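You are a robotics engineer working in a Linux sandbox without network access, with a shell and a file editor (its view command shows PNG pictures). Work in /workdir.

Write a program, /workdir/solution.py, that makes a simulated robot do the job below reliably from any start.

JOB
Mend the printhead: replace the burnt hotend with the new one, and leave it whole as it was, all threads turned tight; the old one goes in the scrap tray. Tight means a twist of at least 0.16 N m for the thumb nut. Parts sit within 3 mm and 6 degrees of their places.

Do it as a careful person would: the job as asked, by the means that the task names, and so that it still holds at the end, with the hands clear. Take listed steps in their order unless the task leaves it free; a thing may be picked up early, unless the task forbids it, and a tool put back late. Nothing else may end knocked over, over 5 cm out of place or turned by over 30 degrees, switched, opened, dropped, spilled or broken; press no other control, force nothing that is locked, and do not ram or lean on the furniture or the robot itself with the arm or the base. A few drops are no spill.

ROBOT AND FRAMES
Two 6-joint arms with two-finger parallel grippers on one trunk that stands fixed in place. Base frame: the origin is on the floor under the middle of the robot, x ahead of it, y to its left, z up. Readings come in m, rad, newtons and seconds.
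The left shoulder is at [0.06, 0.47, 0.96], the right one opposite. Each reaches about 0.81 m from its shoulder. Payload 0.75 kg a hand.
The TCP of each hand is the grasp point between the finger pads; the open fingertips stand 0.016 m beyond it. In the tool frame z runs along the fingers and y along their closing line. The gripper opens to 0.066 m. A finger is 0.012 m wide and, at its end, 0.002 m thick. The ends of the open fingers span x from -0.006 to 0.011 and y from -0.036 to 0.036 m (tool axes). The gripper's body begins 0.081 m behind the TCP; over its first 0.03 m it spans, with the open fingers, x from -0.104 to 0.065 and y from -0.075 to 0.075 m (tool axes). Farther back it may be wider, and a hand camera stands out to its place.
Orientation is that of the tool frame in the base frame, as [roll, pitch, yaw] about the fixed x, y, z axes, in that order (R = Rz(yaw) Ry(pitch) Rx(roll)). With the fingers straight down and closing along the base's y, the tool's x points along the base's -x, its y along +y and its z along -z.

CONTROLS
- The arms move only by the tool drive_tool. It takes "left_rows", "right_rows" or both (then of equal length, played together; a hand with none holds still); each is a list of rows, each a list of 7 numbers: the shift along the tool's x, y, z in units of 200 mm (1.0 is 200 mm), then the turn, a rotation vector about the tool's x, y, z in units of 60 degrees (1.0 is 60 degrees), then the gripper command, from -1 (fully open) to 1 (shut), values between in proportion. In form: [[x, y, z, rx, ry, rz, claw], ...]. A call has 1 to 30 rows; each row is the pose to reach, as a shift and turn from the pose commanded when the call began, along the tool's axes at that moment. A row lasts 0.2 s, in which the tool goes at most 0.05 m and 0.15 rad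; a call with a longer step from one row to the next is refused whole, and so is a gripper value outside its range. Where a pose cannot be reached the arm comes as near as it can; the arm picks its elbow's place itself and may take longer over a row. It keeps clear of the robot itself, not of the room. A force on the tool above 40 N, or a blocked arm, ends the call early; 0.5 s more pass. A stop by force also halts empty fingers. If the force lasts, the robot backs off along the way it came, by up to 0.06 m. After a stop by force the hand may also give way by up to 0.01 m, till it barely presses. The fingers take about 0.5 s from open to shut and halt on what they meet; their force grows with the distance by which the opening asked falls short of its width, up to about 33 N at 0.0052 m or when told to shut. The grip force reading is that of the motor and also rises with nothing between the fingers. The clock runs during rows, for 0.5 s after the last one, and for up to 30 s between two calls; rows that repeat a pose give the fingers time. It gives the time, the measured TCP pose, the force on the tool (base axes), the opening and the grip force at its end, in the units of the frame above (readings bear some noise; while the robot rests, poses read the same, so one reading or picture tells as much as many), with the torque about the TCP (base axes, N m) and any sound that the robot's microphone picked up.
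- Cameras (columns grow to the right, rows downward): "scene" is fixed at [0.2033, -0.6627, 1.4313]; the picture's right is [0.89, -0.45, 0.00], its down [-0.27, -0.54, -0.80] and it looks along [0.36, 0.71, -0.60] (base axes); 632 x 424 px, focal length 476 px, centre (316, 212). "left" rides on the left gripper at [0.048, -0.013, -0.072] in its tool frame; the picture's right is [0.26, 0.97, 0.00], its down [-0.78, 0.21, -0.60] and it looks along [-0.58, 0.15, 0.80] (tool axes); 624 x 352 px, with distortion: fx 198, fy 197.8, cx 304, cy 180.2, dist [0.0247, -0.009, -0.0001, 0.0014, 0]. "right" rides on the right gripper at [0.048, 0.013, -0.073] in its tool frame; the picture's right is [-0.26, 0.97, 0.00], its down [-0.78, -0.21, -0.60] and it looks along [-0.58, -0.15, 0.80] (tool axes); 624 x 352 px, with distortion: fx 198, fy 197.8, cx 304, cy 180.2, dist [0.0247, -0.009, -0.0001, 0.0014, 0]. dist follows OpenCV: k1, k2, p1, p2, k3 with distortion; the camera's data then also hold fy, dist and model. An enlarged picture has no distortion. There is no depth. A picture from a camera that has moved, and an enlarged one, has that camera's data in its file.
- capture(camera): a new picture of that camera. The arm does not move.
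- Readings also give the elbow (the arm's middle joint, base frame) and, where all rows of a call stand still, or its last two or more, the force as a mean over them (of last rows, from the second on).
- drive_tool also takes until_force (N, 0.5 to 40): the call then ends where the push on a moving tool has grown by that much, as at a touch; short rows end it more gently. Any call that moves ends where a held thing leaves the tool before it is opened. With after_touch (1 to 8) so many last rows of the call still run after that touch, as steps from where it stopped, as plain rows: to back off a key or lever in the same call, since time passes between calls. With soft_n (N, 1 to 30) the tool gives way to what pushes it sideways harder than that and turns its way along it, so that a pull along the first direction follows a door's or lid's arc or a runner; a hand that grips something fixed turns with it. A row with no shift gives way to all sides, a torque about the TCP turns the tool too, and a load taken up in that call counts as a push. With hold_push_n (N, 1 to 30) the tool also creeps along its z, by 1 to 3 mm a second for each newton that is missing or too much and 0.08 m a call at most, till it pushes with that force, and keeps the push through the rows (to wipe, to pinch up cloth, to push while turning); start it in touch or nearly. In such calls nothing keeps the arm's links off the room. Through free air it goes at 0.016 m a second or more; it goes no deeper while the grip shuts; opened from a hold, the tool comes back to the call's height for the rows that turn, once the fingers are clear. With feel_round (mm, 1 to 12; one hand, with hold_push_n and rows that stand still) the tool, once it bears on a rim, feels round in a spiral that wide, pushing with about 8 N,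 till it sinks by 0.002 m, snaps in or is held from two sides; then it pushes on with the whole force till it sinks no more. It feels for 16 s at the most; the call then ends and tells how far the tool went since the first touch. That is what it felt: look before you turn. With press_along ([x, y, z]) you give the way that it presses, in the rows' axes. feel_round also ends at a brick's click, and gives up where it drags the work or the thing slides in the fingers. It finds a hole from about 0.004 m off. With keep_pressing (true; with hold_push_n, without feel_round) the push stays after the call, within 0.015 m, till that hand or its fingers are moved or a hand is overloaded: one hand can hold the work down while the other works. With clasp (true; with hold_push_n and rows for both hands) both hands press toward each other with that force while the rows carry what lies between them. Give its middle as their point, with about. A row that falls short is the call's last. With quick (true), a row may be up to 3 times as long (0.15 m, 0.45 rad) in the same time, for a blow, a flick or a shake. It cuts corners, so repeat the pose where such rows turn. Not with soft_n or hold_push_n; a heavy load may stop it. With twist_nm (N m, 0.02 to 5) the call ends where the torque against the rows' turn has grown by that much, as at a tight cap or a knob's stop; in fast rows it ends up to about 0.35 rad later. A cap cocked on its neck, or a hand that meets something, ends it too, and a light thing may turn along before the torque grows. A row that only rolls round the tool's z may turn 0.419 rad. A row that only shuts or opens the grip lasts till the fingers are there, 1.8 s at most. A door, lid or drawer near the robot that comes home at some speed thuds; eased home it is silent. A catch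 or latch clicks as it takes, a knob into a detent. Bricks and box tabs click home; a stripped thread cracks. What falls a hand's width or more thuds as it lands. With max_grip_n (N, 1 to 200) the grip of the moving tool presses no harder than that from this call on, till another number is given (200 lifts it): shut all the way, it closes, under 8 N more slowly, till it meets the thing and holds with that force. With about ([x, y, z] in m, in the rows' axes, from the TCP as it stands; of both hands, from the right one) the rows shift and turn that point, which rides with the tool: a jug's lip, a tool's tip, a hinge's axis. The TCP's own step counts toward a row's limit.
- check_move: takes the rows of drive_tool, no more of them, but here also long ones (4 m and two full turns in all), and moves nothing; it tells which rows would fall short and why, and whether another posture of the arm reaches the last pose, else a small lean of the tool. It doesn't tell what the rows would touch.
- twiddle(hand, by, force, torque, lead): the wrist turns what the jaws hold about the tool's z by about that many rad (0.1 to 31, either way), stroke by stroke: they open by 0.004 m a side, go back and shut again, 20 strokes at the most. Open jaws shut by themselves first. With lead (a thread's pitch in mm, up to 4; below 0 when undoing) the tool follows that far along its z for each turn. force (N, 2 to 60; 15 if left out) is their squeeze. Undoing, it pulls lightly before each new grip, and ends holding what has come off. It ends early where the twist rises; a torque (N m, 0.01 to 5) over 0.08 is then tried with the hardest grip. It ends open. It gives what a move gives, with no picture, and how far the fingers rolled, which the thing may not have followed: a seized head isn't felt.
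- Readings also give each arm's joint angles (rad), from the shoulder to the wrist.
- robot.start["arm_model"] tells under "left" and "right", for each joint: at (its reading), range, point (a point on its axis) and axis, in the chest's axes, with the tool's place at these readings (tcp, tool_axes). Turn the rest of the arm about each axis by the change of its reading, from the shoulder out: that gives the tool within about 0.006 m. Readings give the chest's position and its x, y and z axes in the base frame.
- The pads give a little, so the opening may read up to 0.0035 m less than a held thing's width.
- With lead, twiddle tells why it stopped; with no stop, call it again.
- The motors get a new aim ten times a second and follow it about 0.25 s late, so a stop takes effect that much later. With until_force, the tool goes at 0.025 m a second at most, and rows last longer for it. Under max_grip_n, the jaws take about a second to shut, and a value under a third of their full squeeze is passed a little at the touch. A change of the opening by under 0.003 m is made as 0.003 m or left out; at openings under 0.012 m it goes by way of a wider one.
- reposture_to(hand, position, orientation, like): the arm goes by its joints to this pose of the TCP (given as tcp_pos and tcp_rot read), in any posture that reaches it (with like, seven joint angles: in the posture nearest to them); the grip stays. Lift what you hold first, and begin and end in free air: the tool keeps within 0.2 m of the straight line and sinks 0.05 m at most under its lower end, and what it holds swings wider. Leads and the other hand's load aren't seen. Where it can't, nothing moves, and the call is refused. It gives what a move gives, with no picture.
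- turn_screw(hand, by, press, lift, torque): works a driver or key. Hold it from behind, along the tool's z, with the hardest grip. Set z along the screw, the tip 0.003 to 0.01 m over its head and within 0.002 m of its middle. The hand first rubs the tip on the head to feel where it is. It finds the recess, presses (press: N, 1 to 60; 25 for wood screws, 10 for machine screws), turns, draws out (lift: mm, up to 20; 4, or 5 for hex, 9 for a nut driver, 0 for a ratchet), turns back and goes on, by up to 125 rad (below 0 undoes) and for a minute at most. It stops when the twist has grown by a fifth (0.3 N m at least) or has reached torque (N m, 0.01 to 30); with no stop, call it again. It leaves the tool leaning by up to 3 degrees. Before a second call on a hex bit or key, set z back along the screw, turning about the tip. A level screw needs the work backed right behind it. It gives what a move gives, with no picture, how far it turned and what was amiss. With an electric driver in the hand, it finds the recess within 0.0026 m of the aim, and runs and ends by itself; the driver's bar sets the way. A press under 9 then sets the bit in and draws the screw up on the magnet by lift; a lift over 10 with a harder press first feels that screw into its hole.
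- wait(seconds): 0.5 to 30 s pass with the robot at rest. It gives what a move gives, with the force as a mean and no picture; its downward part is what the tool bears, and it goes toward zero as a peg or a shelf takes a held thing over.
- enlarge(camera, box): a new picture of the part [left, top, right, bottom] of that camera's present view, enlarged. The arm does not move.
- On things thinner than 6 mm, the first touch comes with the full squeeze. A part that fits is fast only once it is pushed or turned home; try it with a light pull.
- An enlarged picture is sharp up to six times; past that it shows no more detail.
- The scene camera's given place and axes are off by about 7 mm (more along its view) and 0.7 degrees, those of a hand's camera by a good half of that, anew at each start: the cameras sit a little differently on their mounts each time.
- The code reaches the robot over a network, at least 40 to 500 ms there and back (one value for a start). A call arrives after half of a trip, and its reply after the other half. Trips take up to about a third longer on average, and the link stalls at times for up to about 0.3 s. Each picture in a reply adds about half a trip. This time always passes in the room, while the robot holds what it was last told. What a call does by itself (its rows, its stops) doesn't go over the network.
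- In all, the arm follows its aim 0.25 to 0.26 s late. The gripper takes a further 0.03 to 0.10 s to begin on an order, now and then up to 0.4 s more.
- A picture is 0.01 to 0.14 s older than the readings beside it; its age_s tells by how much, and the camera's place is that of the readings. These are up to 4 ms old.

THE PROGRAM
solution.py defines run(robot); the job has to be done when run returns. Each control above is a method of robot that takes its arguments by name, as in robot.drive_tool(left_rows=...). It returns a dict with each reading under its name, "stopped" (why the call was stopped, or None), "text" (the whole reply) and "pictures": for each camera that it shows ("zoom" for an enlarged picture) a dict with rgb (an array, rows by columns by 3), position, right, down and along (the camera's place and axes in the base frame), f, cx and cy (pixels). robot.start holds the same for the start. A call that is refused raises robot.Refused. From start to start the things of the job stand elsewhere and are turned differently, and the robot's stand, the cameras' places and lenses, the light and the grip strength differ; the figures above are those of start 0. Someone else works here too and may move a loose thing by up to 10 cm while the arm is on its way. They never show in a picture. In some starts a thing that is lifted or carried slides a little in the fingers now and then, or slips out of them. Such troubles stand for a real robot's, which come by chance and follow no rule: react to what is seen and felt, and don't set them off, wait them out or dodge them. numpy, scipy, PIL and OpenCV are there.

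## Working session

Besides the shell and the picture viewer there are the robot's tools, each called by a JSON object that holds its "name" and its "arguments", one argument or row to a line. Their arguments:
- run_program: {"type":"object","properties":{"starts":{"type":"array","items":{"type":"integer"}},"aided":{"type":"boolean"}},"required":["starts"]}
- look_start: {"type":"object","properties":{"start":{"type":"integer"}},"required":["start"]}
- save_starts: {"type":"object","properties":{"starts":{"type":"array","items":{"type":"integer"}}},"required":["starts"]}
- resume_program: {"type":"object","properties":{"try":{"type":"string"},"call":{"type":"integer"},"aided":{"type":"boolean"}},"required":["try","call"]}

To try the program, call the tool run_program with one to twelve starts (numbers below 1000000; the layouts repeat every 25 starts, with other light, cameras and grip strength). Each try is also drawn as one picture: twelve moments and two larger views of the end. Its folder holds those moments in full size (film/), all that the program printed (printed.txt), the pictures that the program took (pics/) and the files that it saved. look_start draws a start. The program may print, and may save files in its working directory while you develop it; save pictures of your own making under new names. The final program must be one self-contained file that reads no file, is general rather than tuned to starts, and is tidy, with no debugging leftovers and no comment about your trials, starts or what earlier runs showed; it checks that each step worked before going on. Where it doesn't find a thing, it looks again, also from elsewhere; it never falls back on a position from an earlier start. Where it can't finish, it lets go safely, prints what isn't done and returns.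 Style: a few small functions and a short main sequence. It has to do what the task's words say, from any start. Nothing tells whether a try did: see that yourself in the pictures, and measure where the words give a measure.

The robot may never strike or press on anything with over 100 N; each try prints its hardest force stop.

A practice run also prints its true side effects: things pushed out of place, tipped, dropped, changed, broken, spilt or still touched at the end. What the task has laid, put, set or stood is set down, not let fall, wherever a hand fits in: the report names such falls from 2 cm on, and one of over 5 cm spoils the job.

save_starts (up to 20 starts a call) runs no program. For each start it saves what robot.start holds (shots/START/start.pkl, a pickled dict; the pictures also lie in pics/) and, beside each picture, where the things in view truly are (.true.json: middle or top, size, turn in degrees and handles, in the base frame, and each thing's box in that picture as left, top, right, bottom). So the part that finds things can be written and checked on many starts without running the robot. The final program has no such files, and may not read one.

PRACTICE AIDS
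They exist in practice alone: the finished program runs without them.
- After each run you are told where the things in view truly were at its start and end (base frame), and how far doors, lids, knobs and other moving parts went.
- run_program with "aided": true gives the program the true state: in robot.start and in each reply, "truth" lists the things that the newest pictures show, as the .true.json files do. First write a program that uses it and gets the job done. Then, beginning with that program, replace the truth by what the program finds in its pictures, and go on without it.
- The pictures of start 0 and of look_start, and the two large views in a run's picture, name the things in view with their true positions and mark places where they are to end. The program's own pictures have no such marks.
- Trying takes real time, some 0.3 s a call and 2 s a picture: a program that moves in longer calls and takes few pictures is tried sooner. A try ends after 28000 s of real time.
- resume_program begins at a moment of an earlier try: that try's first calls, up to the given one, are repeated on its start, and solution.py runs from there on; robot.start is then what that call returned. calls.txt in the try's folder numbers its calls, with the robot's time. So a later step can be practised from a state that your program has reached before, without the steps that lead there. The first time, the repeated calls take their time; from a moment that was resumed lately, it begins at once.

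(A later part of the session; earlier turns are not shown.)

View /workdir/tmp/a.png

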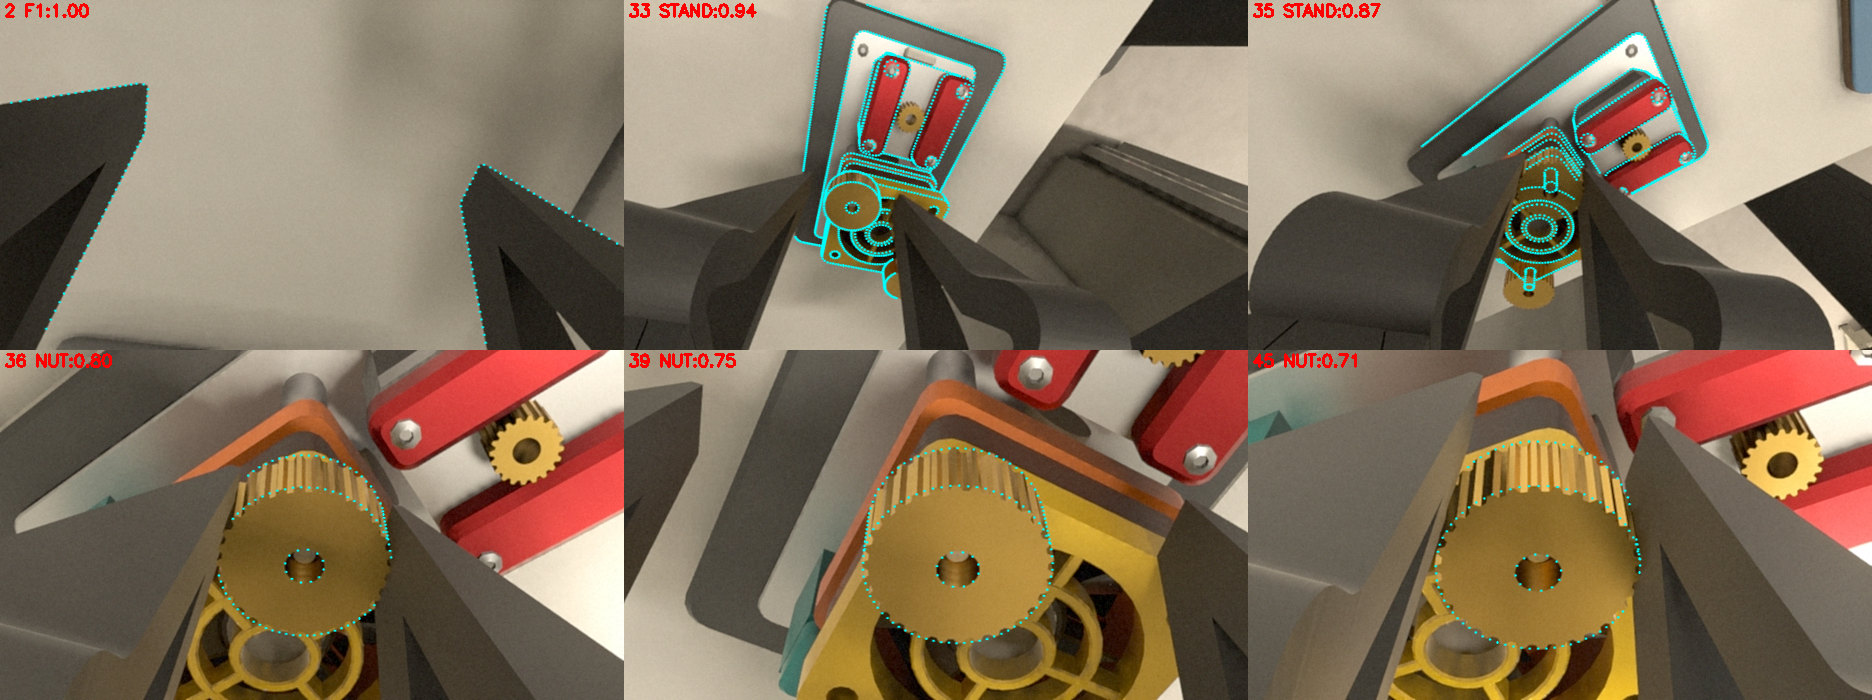

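```bash
cd /workdir; ls; ls src tmp runs; cat b.sh; wc -l src/*.py
```

```text
b.sh
pics
runs
shots
solution.py
src
start0
tmp
runs:
002_start1
004_start8
005_start1
006_start1
006_start2
007_start1
008_start13
009_start13
009_start3
009_start8
010_start13

src:
dev.py
devrun.py
est.py
hand.py
parts.py
vis.py
x1.py
x2.py
x3.py
x4.py
x5.py
x6.py

tmp:
T13.pkl
X.pkl
a.png
an1.py
b1.py
b2.py
b3.py
ba.py
ba13.pkl
ba13b.pkl
f1.py
g.py
k1.py
kin.py
m0.png
m18.png
m9.png
mont.py
ov.py
pk.py
r1.py
sf.py
spec.py
tb.py
vt.py
#!/bin/bash
cd /workdir; cat src/vis.py src/est.py src/parts.py src/hand.py "$@" > solution.py; python3 -c "import solution"
   70 src/dev.py
   68 src/devrun.py
   93 src/est.py
  210 src/hand.py
   68 src/parts.py
  264 src/vis.py
   24 src/x1.py
   23 src/x2.py
   27 src/x3.py
   16 src/x4.py
   25 src/x5.py
   37 src/x6.py
  925 total
```

```bash
cd /workdir; cat src/vis.py src/est.py
```

```text
import functools
from dataclasses import dataclass

import cv2
import numpy as np
from scipy.spatial import ConvexHull
from scipy.spatial.transform import Rotation

MM = 0.001
DEG = np.pi / 180


# ---------------------------------------------------------------- geometry

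def pose(p=(0, 0, 0), R=None):
    T = np.eye(4)
    T[:3, 3] = p
    if R is not None:
        T[:3, :3] = R
    return T


def rot(v):
    return Rotation.from_rotvec(v).as_matrix()


def rotvec(R):
    return Rotation.from_matrix(R).as_rotvec()


def planar(x, y, z, yaw):
    return pose((x, y, z), rot((0, 0, yaw)))


def yaw_of(T):
    return np.arctan2(T[1, 0], T[0, 0])


def inv(T):
    return pose(-T[:3, :3].T @ T[:3, 3], T[:3, :3].T)


def apply(T, X):
    return np.asarray(X) @ T[:3, :3].T + T[:3, 3]


def gap(A, B):
    """Shift and turn, in the outer frame's axes, that take pose A to pose B."""
    return np.r_[B[:3, 3] - A[:3, 3], rotvec(B[:3, :3] @ A[:3, :3].T)]


def moved(T, d):
    return pose(T[:3, 3] + d[:3], rot(d[3:]) @ T[:3, :3])


def norm(v):
    return np.linalg.norm(v, axis=-1)


# ---------------------------------------------------------------- shapes (sizes in mm)

def outline(lx, ly, r, z, at=(0, 0), n=5):
    """Rectangle at height z whose corners are cut by arcs of n points."""
    pts = []
    for k, (sx, sy) in enumerate([(1, 1), (-1, 1), (-1, -1), (1, -1)]):
        for a in (k + np.linspace(0, 1, n)) * np.pi / 2:
            pts.append((at[0] + sx * (lx / 2 - r) + r * np.cos(a), at[1] + sy * (ly / 2 - r) + r * np.sin(a), z))
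    return np.array(pts)


def circle(r, z, at=(0, 0), n=24):
    a = np.arange(n) * 2 * np.pi / n
    return np.c_[at[0] + r * np.cos(a), at[1] + r * np.sin(a), np.full(n, z)]


def slab(lx, ly, r, z0, z1, at=(0, 0), top=0.0, foot=0.0, n=5):
    """Corner points of a rounded block with chamfers at its top and foot."""
    levels = [(z0, foot), (z1, top)] + [(z, 0) for z, c in [(z0 + foot, foot), (z1 - top, top)] if c]
    return np.vstack([outline(lx - 2 * c, ly - 2 * c, max(r - c, 0.05), z, at, n) for z, c in levels])


def rod(r, z0, z1, at=(0, 0), n=24):
    return np.vstack([circle(r, z0, at, n), circle(r, z1, at, n)])


class Model:
    """Convex solids, and loops drawn on upward faces, as points along their edges."""

    def __init__(self, solids, loops=(), shades=(), pitch=1.5):
        up = np.array([0, 0, 1.0])
        self.planes, edges, base = [], [], 0
        for k, pts in enumerate([*solids, *shades]):
            hull = ConvexHull(pts)
            self.planes.append(np.unique(hull.equations.round(5), axis=0) * [1, 1, 1, MM])
            normal = hull.equations[:, :3]
            for f, others in enumerate(hull.neighbors if k < len(solids) else ()):
                for j, g in enumerate(others):
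                    if g > f and normal[f] @ normal[g] < 0.999:
                        edges.append((*(base + np.delete(hull.simplices[f], j)), normal[f], normal[g], k))
            base += len(pts) * (k < len(solids))
        for pts in loops:
            edges += [(base + i, base + (i + 1) % len(pts), up, up, -1) for i in range(len(pts))]
            base += len(pts)
        self.corners = np.vstack([*solids, *loops]) * MM
        a, b, n1, n2, owner = map(np.array, zip(*edges))
        span = self.corners[b] - self.corners[a]
        count = np.maximum(1, np.round(norm(span) / (pitch * MM))).astype(int)
        e = np.repeat(np.arange(len(a)), count)
        self.ends = a[e], b[e], np.concatenate([(np.arange(c) + 0.5) / c for c in count])[:, None]
        self.points = self.corners[a[e]] + span[e] * self.ends[2]
        self.tangent = (span / norm(span)[:, None])[e]
        self.length = (norm(span) / count)[e] / (pitch * MM)
        self.n1, self.n2, self.owner = n1[e], n2[e], owner[e]
        self.crease = (np.sum(self.n1 * self.n2, 1) < 0.5) | (self.owner < 0)

    def facing(self, eye):
        """Which edge points make an outline or a sharp crease as seen from eye, and which an outline."""
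        ray = eye - self.points
        f1, f2 = np.sum(ray * self.n1, 1) > 0, np.sum(ray * self.n2, 1) > 0
        return (f1 != f2) | (f1 & f2 & self.crease), f1 != f2

    def hides(self, eye, X, grow=-0.1 * MM):
        """Which of the points X lie behind this model as seen from eye."""
        hidden = np.zeros(len(X), bool)
        for planes in self.planes:
            d0 = X @ planes[:, :3].T + planes[:, 3] - grow
            d1 = eye @ planes[:, :3].T + planes[:, 3] - grow
            t = d0 / (d0 - d1 + 1e-12)
            enter = np.where(d0 > 0, np.where(d1 > 0, 9, t), 0).max(1)
            leave = np.where((d1 > 0) & (d0 <= 0), t, 1).min(1)
            hidden |= enter < leave
        return hidden


# ---------------------------------------------------------------- pictures

class Picture:
    """An enlarged (distortion-free) picture; poses are given in its camera's frame."""

    def __init__(self, data):
        self.rgb = data['rgb']
        self.f = np.array([data['f'], data.get('fy', data['f'])])
        self.c = np.array([data['cx'], data['cy']]) - 0.5
        self.size = np.array(self.rgb.shape[1::-1])
        self.given = pose(data['position'], Rotation.from_matrix(
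            np.c_[data['right'], data['down'], data['along']]).as_matrix())
        self.tone = cv2.GaussianBlur(self.rgb.astype(np.float32), (0, 0), 0.7)

    def project(self, X):
        return X[..., :2] / np.maximum(X[..., 2:], 1e-3) * self.f + self.c

    def ray(self, px):
        px = np.asarray(px, float)
        return np.concatenate([(px - self.c) / self.f, np.ones(px.shape[:-1] + (1,))], -1)

    def sample(self, image, px):
        px = px.astype(np.float32)
        return cv2.remap(image, px[..., 0], px[..., 1], cv2.INTER_LINEAR, borderMode=cv2.BORDER_REPLICATE)

    def visible(self, model, T, others=()):
        """Indices of the model's edge points that show, and their weights."""
        shown, rim = model.facing(inv(T)[:3, 3])
        i = np.flatnonzero(shown)
        X = apply(T, model.points[i])
        px = self.project(X)
        i = i[(X[:, 2] > 0.02) & np.all((px > 4) & (px < self.size - 5), 1)]
        i = i[~model.hides(inv(T)[:3, 3], model.points[i])]
        for other, To, grow in others:
            i = i[~other.hides(inv(To)[:3, 3], apply(inv(To) @ T, model.points[i]), grow)]
        return i, model.length[i] * np.where(rim[i] | (model.owner[i] < 0), 1.0, 0.5)

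    def normals(self, X, tangent):
        px = self.project(X)
        t = self.project(X + 1e-4 * tangent) - px
        t /= norm(t)[..., None] + 1e-9
        return px, t[..., ::-1] * [1, -1]

    def edges(self, px, n, reach):
        """Offsets and strengths of colour edges along the normals n through the pixels px."""
        s = np.arange(-reach - 2, reach + 3)
        line = px[:, None] + s[None, :, None] * n[:, None]
        t = (n[:, ::-1] * [1, -1])[:, None]
        profile = sum(self.sample(self.tone, line + k * t) for k in (-1.5, 0, 1.5)) / 3
        g = norm(profile[:, 2:] - profile[:, :-2])
        left, mid, right = g[:, :-2], g[:, 1:-1], g[:, 2:]
        contrast = mid / (profile[:, 2:-2].mean(2) + 30)
        peak = (mid > left) & (mid >= right) & (contrast > 0.05)
        offset = s[2:-2] + 0.5 * (left - right) / np.minimum(left - 2 * mid + right, -1e-6)
        return np.where(peak, offset, 1e3), np.where(peak, contrast / (contrast + 0.25), 0)

    def showing(self, group, T, others):
        """Visible edge points, their tangents and weights, of models posed within a group."""
        out = []
        for k, (model, A) in enumerate(group):
            mates = [(m, T @ B, -0.1 * MM) for j, (m, B) in enumerate(group) if j != k]
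            i, w = self.visible(model, T @ A, mates + list(others))
            out.append((apply(A, model.points[i]), model.tangent[i] @ A[:3, :3].T, w))
        return [np.concatenate(x) for x in zip(*out)]

    def fit(self, group, T, prior, cov, others, blur=4.0):
        """Draw a group's edges onto the picture's, from pose T. Gives pose, covariance and matched share."""
        pull = np.linalg.inv(cov)
        for k, width in enumerate(np.r_[np.geomspace(blur, 1, 7), 1, 1]):
            if k % 3 == 0:
                P, tangent, w = self.showing(group, T, others)
            if w.sum() < 15:
                return T, cov, 0.0
            X = apply(T, P)
            px, n = self.normals(X, tangent @ T[:3, :3].T)
            offsets, strength = self.edges(px, n, int(2.5 * width) + 1)
            score = strength * np.exp(-0.5 * (offsets / width) ** 2)
            best = np.arange(len(X)), score.argmax(1)
            g = np.c_[n * self.f, -np.sum(n * (px - self.c), 1)] / X[:, 2:]
            J = np.c_[g, np.cross(X - T[:3, 3], g)]
            W = w * score[best] / (2 * width) ** 2
            info = J.T @ (J * W[:, None]) + pull
            T = moved(T, np.linalg.solve(info, J.T @ (W * offsets[best]) + pull @ gap(T, prior)))
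        return T, np.linalg.inv(info), float(w @ (score[best] > 0.1) / w.sum())

    def edge_maps(self):
        """Nearness to an edge, for each of eight directions."""
        gx, gy = (cv2.Sobel(self.tone, -1, *d) / 4 for d in [(1, 0), (0, 1)])
        level = self.tone.mean(2) + 30
        maps = []
        for a in np.arange(8) * np.pi / 8:
            along = norm(gx * np.cos(a) + gy * np.sin(a)) - norm(gy * np.cos(a) - gx * np.sin(a))
            c = np.maximum(along / level - 0.03, 0).astype(np.float32)
            maps.append(cv2.GaussianBlur(cv2.dilate(c / (c + 0.15), np.ones((3, 3))), (0, 0), 1.5))
        return np.array(maps)

    def search(self, group, prior, cov, others, tries=6000, keep=4):
        """The likeliest poses among many drawn about the prior, with their scores."""
        P, tangent, w = self.showing(group, prior, others)
        if w.sum() < 15:
            return []
        rng = np.random.default_rng(0)
        i = rng.choice(len(P), 160, p=w / w.sum())
        root = np.linalg.cholesky(cov)
        z = rng.normal(size=(tries, 6))
        for spread in (0.3, 0.12, 0):
            d = z @ root.T
            R = (rot(d[:, 3:]) @ prior[:3, :3]).transpose(0, 2, 1)
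            px, n = self.normals(P[i] @ R + (prior[:3, 3] + d[:, :3])[:, None], tangent[i] @ R)
            u, v = np.clip(np.round(px), 0, self.size - 1).astype(int).transpose(2, 0, 1)
            way = np.round(np.arctan2(n[..., 1], n[..., 0]) * 8 / np.pi).astype(int) % 8
            score = self.edge_maps[way, v, u].mean(1)
            top = np.argsort(-score)[:40]
            if spread:
                z = np.repeat(z[top], tries // 120, 0)
                z += spread * rng.normal(size=z.shape)
        picks = []
        for k in np.argsort(-score)[:300]:
            if len(picks) < keep and all(norm(z[k] - z[j]) > 0.6 for j in picks):
                picks.append(k)
        return [(score[k], moved(prior, d[k])) for k in picks]

    def locate(self, group, prior, cov, others=(), sure=0.8):
        """Fit a group near its prior pose, searching wider if that does not match well."""
        best = self.fit(group, prior, prior, cov, others)
        if best[2] < sure:
            for _, T in self.search(group, prior, cov, others):
                best = max(best, self.fit(group, T, prior, cov, others, 3.0), key=lambda f: f[2])
        return best


# ---------------------------------------------------------------- where things are

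def spread(shift, turn):
    """Covariance of a pose from standard deviations in mm and degrees, one value or three of each."""
    return np.diag(np.r_[np.ones(3) * shift * MM, np.ones(3) * turn * DEG] ** 2)


def both(R):
    return np.kron(np.eye(2), R)


def lever(r):
    """Carries a small shift and turn over to a point r away."""
    L = np.eye(6)
    L[:3, 3:] = np.cross(r, np.eye(3))
    return L


class Belief:
    """One Kalman filter over the arms' joint errors, the camera mounts and the poses of things."""

    def __init__(self):
        self.value, self.slot, self.cov = {}, {}, np.zeros((0, 0))

    def __getitem__(self, key):
        return self.value[key]

    def set(self, key, value, cov):
        if key not in self.slot:
            self.slot[key] = slice(len(self.cov), len(self.cov) + 6)
            self.cov = np.pad(self.cov, (0, 6))
        self.value[key] = value
        self.fade(key, np.zeros(6), cov)

    def fade(self, key, keep, cov):
        s = self.slot[key]
        self.cov[s] *= keep[:, None]
        self.cov[:, s] *= keep
        self.cov[s, s] += cov

    def loosen(self, key, cov):
        self.fade(key, np.ones(6), cov)

    def link(self, effects):
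        """Sensitivity matrix and covariance of a pose that depends on the given entries."""
        A = np.zeros((6, len(self.cov)))
        for key, effect in effects.items():
            A[:, self.slot[key]] = effect
        return A, A @ self.cov @ A.T + spread(0.02, 0.01)

    def learn(self, effects, change, after):
        A, before = self.link(effects)
        K = self.cov @ A.T @ np.linalg.inv(before)
        self.cov -= K @ (before - after) @ K.T
        self.cov = (self.cov + self.cov.T) / 2
        for key, s in self.slot.items():
            v, d = self.value[key], K[s] @ change
            self.value[key] = moved(v, d) if v.ndim == 2 else v + d


class Chain:
    """Kinematics of one arm."""

    def __init__(self, model, chest):
        i = [k for k, (low, high) in enumerate(model['range']) if high > low]
        self.index = i
        self.q0, self.limits = np.array(model['at'])[i], np.array(model['range'])[i]
        self.point = np.array(model['point'])[i] + chest
        self.axis = np.array(model['axis'])[i] / norm(np.array(model['axis'])[i])[:, None]
        self.tool = pose(np.add(model['tcp'], chest), Rotation.from_matrix(np.transpose(model['tool_axes'])).as_matrix())

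    def forward(self, q):
        """Tool pose and Jacobian."""
        M, points, axes = np.eye(4), [], []
        for p, a, R in zip(self.point, self.axis, rot(self.axis * (q - self.q0)[:, None])):
            points.append(apply(M, p))
            axes.append(M[:3, :3] @ a)
            M = M @ pose(p - R @ p, R)
        T = M @ self.tool
        return T, np.c_[np.cross(axes, T[:3, 3] - points), axes].T

    def inverse(self, T, q):
        """Joints near q that give pose T, or None."""
        for _ in range(40):
            F, J = self.forward(q)
            e = gap(F, T)
            if norm(e) < 1e-6:
                return q
            step = np.linalg.solve(J.T @ J + 1e-6 * np.eye(6), J.T @ e)
            q = q + step * min(1, 0.4 / np.abs(step).max())
        return None
```

```bash
cd /workdir; cat src/parts.py src/hand.py src/devrun.py src/x6.py
```

```text
# ---------------------------------------------------------------- the things of the job

BENCH = 0.74                                    # height of the bench top
MAT_TOP = BENCH + 8 * MM
STUDS = [(20, 20), (-20, -20)]                  # on the stand, mm; x runs from the duct to the extruder
STUD_TOP = 85 * MM
HOLES = STUDS + [(20, -20), (-20, 20)]
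TIP = 16 * MM                                   # the fingertips stand this far beyond the TCP
PAD = 3 * MM                                    # and their middle this far along the tool's x


def finger(side):
    blade = [(x, side * y, z) for z, xs, ys in [(16, (-1.85, 8.1), (0, 1.65)), (-39, (-21.55, 18.9), (5.4, 26.15))]
             for x in xs for y in ys]
    model = Model([np.array(blade)], shades=[slab(56, 26, 1, -66, -33, (0, side * 18), n=2)])
    model.crease[:] = False
    model.length *= model.points[:, 2] > -0.024
    return model


def holes(r, z):
    return [circle(r, z, at, 12) for at in HOLES]


FINGERS = {side: finger(side) for side in (1, -1)}
STAND = Model(
    [slab(159.7, 100, 8.2, 3, 17, (10, 0), top=3), slab(135.5, 67.4, 5, 17, 20, (12, 0)),
     slab(42, 42, 5, 20, 46.5, (53, 0), n=2)]
    + [slab(41.7, 12.6, 3.7, 46.5, 56.4, (53, v), top=2, n=3) for v in (14.5, -14.5)]
    + [rod(2.3, 44, 85, at, 12) for at in STUDS],
    [circle(2.9, 56.4, (53 + u, v), 10) for u in (16.4, -16.4) for v in (16.4, -16.4)])
NUT = Model([rod(11.87, 3, 13)], [circle(2.75, 13, n=12)], pitch=1.0)
GUARD = Model([slab(54, 54, 5.1, 0, 8)],
              holes(2.65, 8) + [circle(r, 8, n=n) for r, n in [(21.8, 48), (15.3, 40), (13.3, 40), (7.8, 24), (6.1, 24)]])
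FAN = Model([slab(49.9, 49.9, 5.1, 0, 15)], holes(2.65, 15))
CLAMP = Model([slab(53.9, 53.9, 5, 0, 8)], holes(2.65, 8))
DUCT = Model([slab(17.9, 51.9, 2.5, 24, 31, top=0.9, n=3)]
             + [slab(18, 12.4, 0.05, 0, 24, (0, v), n=2) for v in (19.7, -19.7)])
HOTEND = Model([slab(28, 24, 0.05, 0, 24, n=2)])


@dataclass(eq=False)
class Thing:
    name: str
    model: Model
    colour: str                 # of the patch by which it is spotted
    patch: tuple                # middle of that patch, mm
    turns: int = 1              # how many times it looks the same in a full turn; 0 if round
    seat: tuple = None          # its place on the stand, mm
    width: float = 0            # between the fingers, mm
    hold: float = 0             # height of the fingertips over its foot, mm
    rise: float = 0             # height over the bench, mm, at which its foot is free of the stand's guides
    on_stand: np.ndarray = None     # its pose on the stand while it is there
    known: bool = False         # whether its pose on the bench is known

    @property
    def home(self):
        return pose(np.array(self.seat) * MM)

    @property
    def height(self):
        return self.model.corners[:, 2].max()

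    @property
    def radius(self):
        return norm(self.model.corners[:, :2]).max()


# ---------------------------------------------------------------- moving a hand

class Trouble(Exception):
    """A step did not work."""


def pointing(azimuth, tilt=0.0):
    """Tool axes with the fingers down, leaning by tilt towards the azimuth in which the camera looks."""
    return rot((0, 0, azimuth)) @ rot((0, -tilt, 0)) @ np.diag([-1.0, 1, -1])


def raised(T, dz):
    return pose(T[:3, 3] + (0, 0, dz), T[:3, :3])


class Hand:
    """One arm with its gripper and camera. Poses are true ones, as far as the belief knows them."""

    PLAY = np.array([3.5, 22, 10, 4, 6, 5]) * 1e-3      # a moving joint trails its aim by this much, rad
    SAG = np.array([0, -15, 4, 0, -3, 0]) * 1e-3
    WANDER = 2.5e-3                                     # joint error that changes with posture, rad
    STROKE = 0.066

    def __init__(self, robot, side, belief):
        self.robot, self.side, self.belief = robot, side, belief
        self.chain = Chain(robot.start['arm_model'][side], np.array(robot.start['chest position']))
        self.offset, self.wander, self.mount = [(side, k) for k in ('offset', 'wander', 'mount')]
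        camera = robot.start['pictures'][side]
        self.lens = Picture(camera)
        self.q, self.claw, self.held, self.grip = self.chain.q0, -1.0, None, None
        belief.set(self.offset, np.zeros(6), np.diag(np.array([10, 20, 20, 40, 40, 50]) * 1e-3) ** 2)
        belief.set(self.wander, np.zeros(6), np.eye(6) * self.WANDER ** 2)
        self.read(robot.start)
        self.given_mount = inv(self.chain.forward(self.q)[0]) @ self.lens.given
        belief.set(self.mount, self.given_mount, spread(4, 0.4))
        self.sag, self.play, self.aim = self.SAG.copy(), self.PLAY.copy(), self.q.copy()

    def read(self, reply):
        self.reply = reply
        self.opening = reply[self.side + '_opening']
        self.note(pose(reply[self.side + '_tcp_pos'],
                       Rotation.from_euler('xyz', reply[self.side + '_tcp_rot']).as_matrix()),
                  np.array(reply[self.side + '_joint angles'])[self.chain.index])

    def note(self, reading, near):
        q = self.chain.inverse(reading, near)
        q = near if q is None else q
        travel = np.abs(q - self.q)
        keep = np.exp(-travel / 0.1)
        self.belief.value[self.wander] = self.belief[self.wander] * keep
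        self.belief.fade(self.wander, keep, np.diag(self.WANDER ** 2 * (1 - keep ** 2) + 6e-4 ** 2))
        self.belief.loosen(self.offset, np.diag(travel * [1, 1, 1, 1, 1, 0.02]) * 3e-3 ** 2)
        self.q = q

    @property
    def error(self):
        return self.belief[self.offset] + self.belief[self.wander]

    @property
    def tool(self):
        return self.chain.forward(self.q + self.error)[0]

    @property
    def camera(self):
        return self.tool @ self.belief[self.mount]

    def joints_for(self, T):
        """Motor angles, elbow up and well within their ranges, that put the tool at T; else None."""
        foot, axis = self.chain.point[0], self.chain.axis[0, 2]
        wrist = apply(T, (0, 0, -0.2)) - foot
        q = np.array([np.arctan2(wrist[1], wrist[0]) * axis, 0.6, 1.1, 0, 1.2, 0])
        q[5] = rotvec(self.chain.forward(q)[0][:3, :3].T @ T[:3, :3])[2] * self.roll_sense
        q = self.chain.inverse(T, q)
        if q is None:
            return None
        q = q - self.error
        q[5] = (q[5] + np.pi) % (2 * np.pi) - np.pi
        low, high = self.chain.limits.T
        return q if np.all((q > low + 0.1) & (q < high - 0.1)) and q[2] > 0.42 and q[4] > 0.2 else None

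    @property
    def roll_sense(self):
        return np.sign(self.chain.axis[5] @ self.chain.tool[:3, 2])

    def send(self, aims, **options):
        """Drive through a list of joint aims, in steps that the controller allows."""
        path, last = [], self.chain.forward(self.aim)[0]
        for a, b in zip([self.aim, *aims], aims):
            T = self.chain.forward(b)[0]
            d = gap(last, T)
            n = int(max(norm(d[:3]) / 0.045, norm(d[3:]) / 0.14)) + 1
            path += [a + (b - a) * k / n for k in range(1, n + 1)]
            last = T
        while path:
            origin, rows = inv(self.chain.forward(self.aim)[0]), []
            for q in path[:30]:
                D = origin @ self.chain.forward(q)[0]
                if rows and (np.abs(q - self.aim).max() > 2.6):
                    break
                rows.append([*map(float, D[:3, 3] / 0.2), *map(float, rotvec(D[:3, :3]) / (60 * DEG)), self.claw])
            self.aim, path = path[len(rows) - 1], path[len(rows):]
            self.read(self.robot.drive_tool(**{self.side + '_rows': rows}, **options))
            if self.reply['stopped'] or 'out of reach' in self.reply['text']:
                self.aim = self.q + self.sag
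                return False
        return True

    def follow(self, joints, free=True):
        """Run through motor angles, taking up each joint's play on the way and easing it at the end."""
        at, ways, way = self.q.copy(), [], np.zeros(6)
        for q in joints:
            go = np.abs(q - at) > 3e-4
            way, at = np.where(go, np.sign(q - at), way), np.where(go, q, at)
            ways.append(way)
        aims = [q + self.sag + w * self.play for q, w in zip([self.q, *joints], [ways[0], *ways])]
        start = self.q
        done = self.send(aims + [aims[-1]] * 2 + [joints[-1] + self.sag])
        if done and free:
            short = np.clip(joints[-1] - self.q, -0.015, 0.015) * np.abs(way)
            far = np.abs(joints[-1] - start) > 0.05
            self.sag += short * np.where(far, 0.6, 0.4)
            self.play = np.clip(self.play + short * way * np.where(far, 0.1, 0.3), 0.4 * self.PLAY, 1.6 * self.PLAY)
        return done

    def move(self, *targets, pace=0.03, free=True):
        """Take the tool along straight lines through the targets, pace metres a row."""
        joints, q0, T0 = [], self.q, self.tool
        for T in targets:
            q1 = self.joints_for(T)
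            if q1 is None:
                raise Trouble(f'the {self.side} hand cannot reach {np.round(T[:3, 3], 3)}')
            d = gap(T0, T)
            n = int(max(norm(d[:3]) / pace, norm(d[3:]) / 0.13, abs(q1[5] - q0[5]) / 0.13)) + 1
            for t in np.arange(1, n + 1) / n:
                q = q0 + (q1 - q0) * t + self.error
                line = self.chain.inverse(pose(T0[:3, 3] + d[:3] * t, self.chain.forward(q)[0][:3, :3]), q)
                joints.append((q if line is None else line) - self.error)
            q0, T0 = q1, T
        return self.follow(joints, free)

    def trim(self, T, point=(0, 0, TIP), within=0.4 * MM, tries=4):
        """Correct small misses of T at a point of the tool; the jerky wrist joints rest if they can."""
        for _ in range(tries):
            q = self.joints_for(T)
            if q is None:
                return
            step = q - self.q
            step[3:] *= np.abs(step[3:]) > 0.008
            miss = apply(T, point) - apply(self.tool, point)
            if norm(miss * [1, 1, 0.5]) < within and not step[3:].any():
                return
            F, J = self.chain.forward(self.q + self.error)
            J = (lever(F[:3, :3] @ point) @ J)[:3]
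            step[:3] = np.linalg.solve(J[:, :3], miss - J[:, 3:] @ step[3:])
            self.follow([self.q + step])

    def open(self, width=STROKE):
        self.claw = float(1 - 2 * min(width, self.STROKE) / self.STROKE)
        self.held = None
        self.send([self.aim] * 2)

    def shut(self, force):
        self.claw = 1.0
        self.send([self.aim] * 3, max_grip_n=force)

    # ------------------------------------------------------------ its camera

    def photo(self, points=None, margin=12):
        """A picture enlarged round these points of the room, or the whole view."""
        size = self.lens.size
        low, high = np.zeros(2), size
        if points is not None:
            px = np.clip(self.lens.project(apply(inv(self.camera), points)), 0, size)
            low, high = px.min(0) - margin, px.max(0) + margin
        span = size * np.clip(((high - low) / size).max(), 0.22, 1)
        corner = np.clip((low + high - span) / 2, 0, size - span)
        box = [int(v) for v in np.r_[corner, corner + span]]
        picture = Picture(self.robot.enlarge(camera=self.side, box=box)['pictures']['zoom'])
        self.note(picture.given @ inv(self.given_mount), self.q)
        return picture

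    def fingers(self):
        return [(model, pose((0, side * self.opening / 2, 0))) for side, model in FINGERS.items()]

    def in_front(self, load=True):
        """The fingers, and what they hold, as things that hide others from the camera."""
        parts = self.fingers() + ([(self.held.model, self.grip)] if self.held and load else [])
        return [(model, inv(self.belief[self.mount]) @ A, 0.8 * MM) for model, A in parts]

    def effects(self, T, key=None):
        """How the belief's entries shift pose T in the camera's frame; without key, T rides on the tool."""
        F, J = self.chain.forward(self.q + self.error)
        C = self.camera
        to_camera = both(C[:3, :3].T)
        effects = {self.mount: -to_camera @ lever(T[:3, 3] - C[:3, 3]) @ both(F[:3, :3])}
        if key is not None:
            arm = -to_camera @ lever(T[:3, 3] - F[:3, 3]) @ J
            effects.update({key: to_camera, self.offset: arm, self.wander: arm})
        return effects

    def calibrate(self):
        """Find where the camera sits on the hand, from the outline of the fingertips."""
        picture = self.photo(apply(self.tool, [(8, 40, 16), (8, -40, 16), (-10, 0, -10)] * np.array(MM)), 22)
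        effects, prior = self.effects(self.tool), inv(self.belief[self.mount])
        T, cov, match = picture.locate(self.fingers(), prior, self.belief.link(effects)[1], sure=0.97)
        if match > 0.8:
            self.belief.learn(effects, gap(prior, T), cov)
        return match > 0.8


import os, pickle, sys, time, traceback
np.set_printoptions(precision=2, suppress=True, linewidth=200)
FITS = []


class Spy:
    def __init__(s, robot, n=0):
        s.r, s.n, s.start, s.Refused, s.truth, s.log = robot, n, robot.start, robot.Refused, robot.start.get('truth'), []

    def __getattr__(s, name):
        if name.startswith('__'): raise AttributeError(name)
        def call(**k):
            s.n += 1
            r = getattr(s.r, name)(**k)
            s.truth = r.get('truth') or s.truth
            for p in r.get('pictures', {}).values(): p['call'] = s.n
            s.log.append((s.n, name, k, {a: b for a, b in r.items() if a != 'pictures'}))
            odd = [l for l in r['text'].split('\n') if not l.startswith(('time', 'left_', 'right_', 'chest', 'left joints', 'right joints', 'pictures', 'truth'))]
            if name != 'enlarge' and (odd or r['stopped']): print('  #', s.n, name, r['stopped'], odd)
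            return r
        return call


_pi = Picture.__init__
def _init(self, data):
    _pi(self, data); self.call = data.get('call', 0); self.data = {k: v for k, v in data.items() if k != 'rgb'}
Picture.__init__ = _init
NAMES = {id(v): k for k, v in list(globals().items()) if isinstance(v, Model)}
NAMES.update({id(v): f'F{k}' for k, v in FINGERS.items()})
_loc = Picture.locate
def _locate(self, group, prior, cov, others=(), **k):
    T, c, m = _loc(self, group, prior, cov, others, **k)
    FITS.append(dict(call=self.call, data=self.data, group=[(NAMES[id(a)], A) for a, A in group], prior=prior, cov=cov, T=T, post=c, match=m,
                     others=[(NAMES[id(a)], A, g) for a, A, g in others]))
    return T, c, m
Picture.locate = _locate


def dump(spy):
    pickle.dump(FITS, open('fits.pkl', 'wb')); pickle.dump(spy.log, open('log.pkl', 'wb'))


class Pk(pickle.Pickler):
    def persistent_id(s, o):
        if isinstance(o, Model): return NAMES[id(o)]
        if isinstance(o, Spy): return 'spy'
        if isinstance(o, type) and o.__module__ == __name__: return o.__name__
        return None


def checkpoint(state, spy, tag):
    with open(f'state_{tag}.pkl', 'wb') as f: Pk(f).dump((spy.n, state))
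    print(f'== checkpoint {tag} call {spy.n}')


def restore(path, spy):
    class Up(pickle.Unpickler):
        def persistent_load(s, k):
            return spy if k == 'spy' else FINGERS[int(k[1:])] if k in ('F1', 'F-1') else globals()[k]
    spy.n, state = Up(open(path, 'rb')).load()
    return state


def err(hand, T):
    d = gap(T, hand.tool)
    return np.r_[d[:3] * 1000, d[3:] / DEG]


def run(robot):
    spy = Spy(robot)
    try: main(spy)
    finally: dump(spy)

def main(robot):
    B = Belief(); L = Hand(robot, 'left', B)
    g = [t for t in robot.truth if t['name'] == 'fan guard'][0]
    B.set('stand', planar(*g['centre'][:2], BENCH, g['yaw'] * DEG), spread([2, 2, .1], [.05, .05, 1]))
    grp = [(STAND, pose()), (DUCT, pose((-.039, 0, .02))), (CLAMP, pose((0, 0, .044))), (FAN, pose((0, 0, .052))), (GUARD, pose((0, 0, .067)))] + [(NUT, pose((u * MM, v * MM, .075))) for u, v in STUDS]
    def see(group=grp):
        S = B['stand']
        pic = L.photo(apply(S, [(u, v, z) for u in (-.06, .08) for v in (-.04, .04) for z in (.02, .085)]))
        eff = L.effects(S, 'stand'); prior = inv(L.camera) @ S
        T, cov, m = pic.locate(group, prior, B.link(eff)[1], L.in_front())
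        d = gap(prior, T); print('see', robot.n, round(m, 2), d[:3] * 1000, d[3:] / DEG, pic.f[0])
        if m > 0.7: B.learn(eff, gap(prior, T), cov)
    L.move(pose((0.55, 0.47 if g['centre'][1] < .36 else .25, 0.9), pointing(0)))
    print('cal', L.calibrate(), FITS[-1]['match'], B[L.mount][:3, 3] * 1000, np.sqrt(np.diag(B.cov))[B.slot[L.mount]] * 1000)
    for az in (0, 1.5):
        T = pose((*g['centre'][:2], 0.92), pointing(az)); L.move(T); print(err(L, T)); see()
    def at(z): return B['stand'] @ pose((.02, .02, z + TIP), pointing(np.pi))
    L.open(0.038)
    for z in (0.11, 0.095, 0.095, 0.0795, 0.0795):
        L.move(at(z), pace=0.01); print('move', err(L, at(z)), L.sag * 1000, L.play * 1000); n = robot.n
        L.trim(at(z)); print('trim', robot.n - n, err(L, at(z))); see()
    checkpoint((B, L), robot, 'nut')
    for k in range(4):
        r = robot.twiddle(hand='left', by=-6.28, force=15)
        print(r['text']); L.read(r); print(err(L, at(0.0795)))
        see(grp[:-2])
        pic = L.photo(apply(B['stand'], [(0.0, 0.0, .075), (.04, .04, .1)]))
        prior = inv(L.camera) @ B['stand'] @ grp[-2][1]
        T, c, m = pic.locate([(NUT, pose())], prior, both(L.camera[:3, :3].T) @ spread([.5, .5, 4], [1, 1, .1]) @ both(L.camera[:3, :3]), L.in_front())
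        print('nut', m, (inv(B['stand']) @ L.camera @ T)[:3, 3] * 1000)
```

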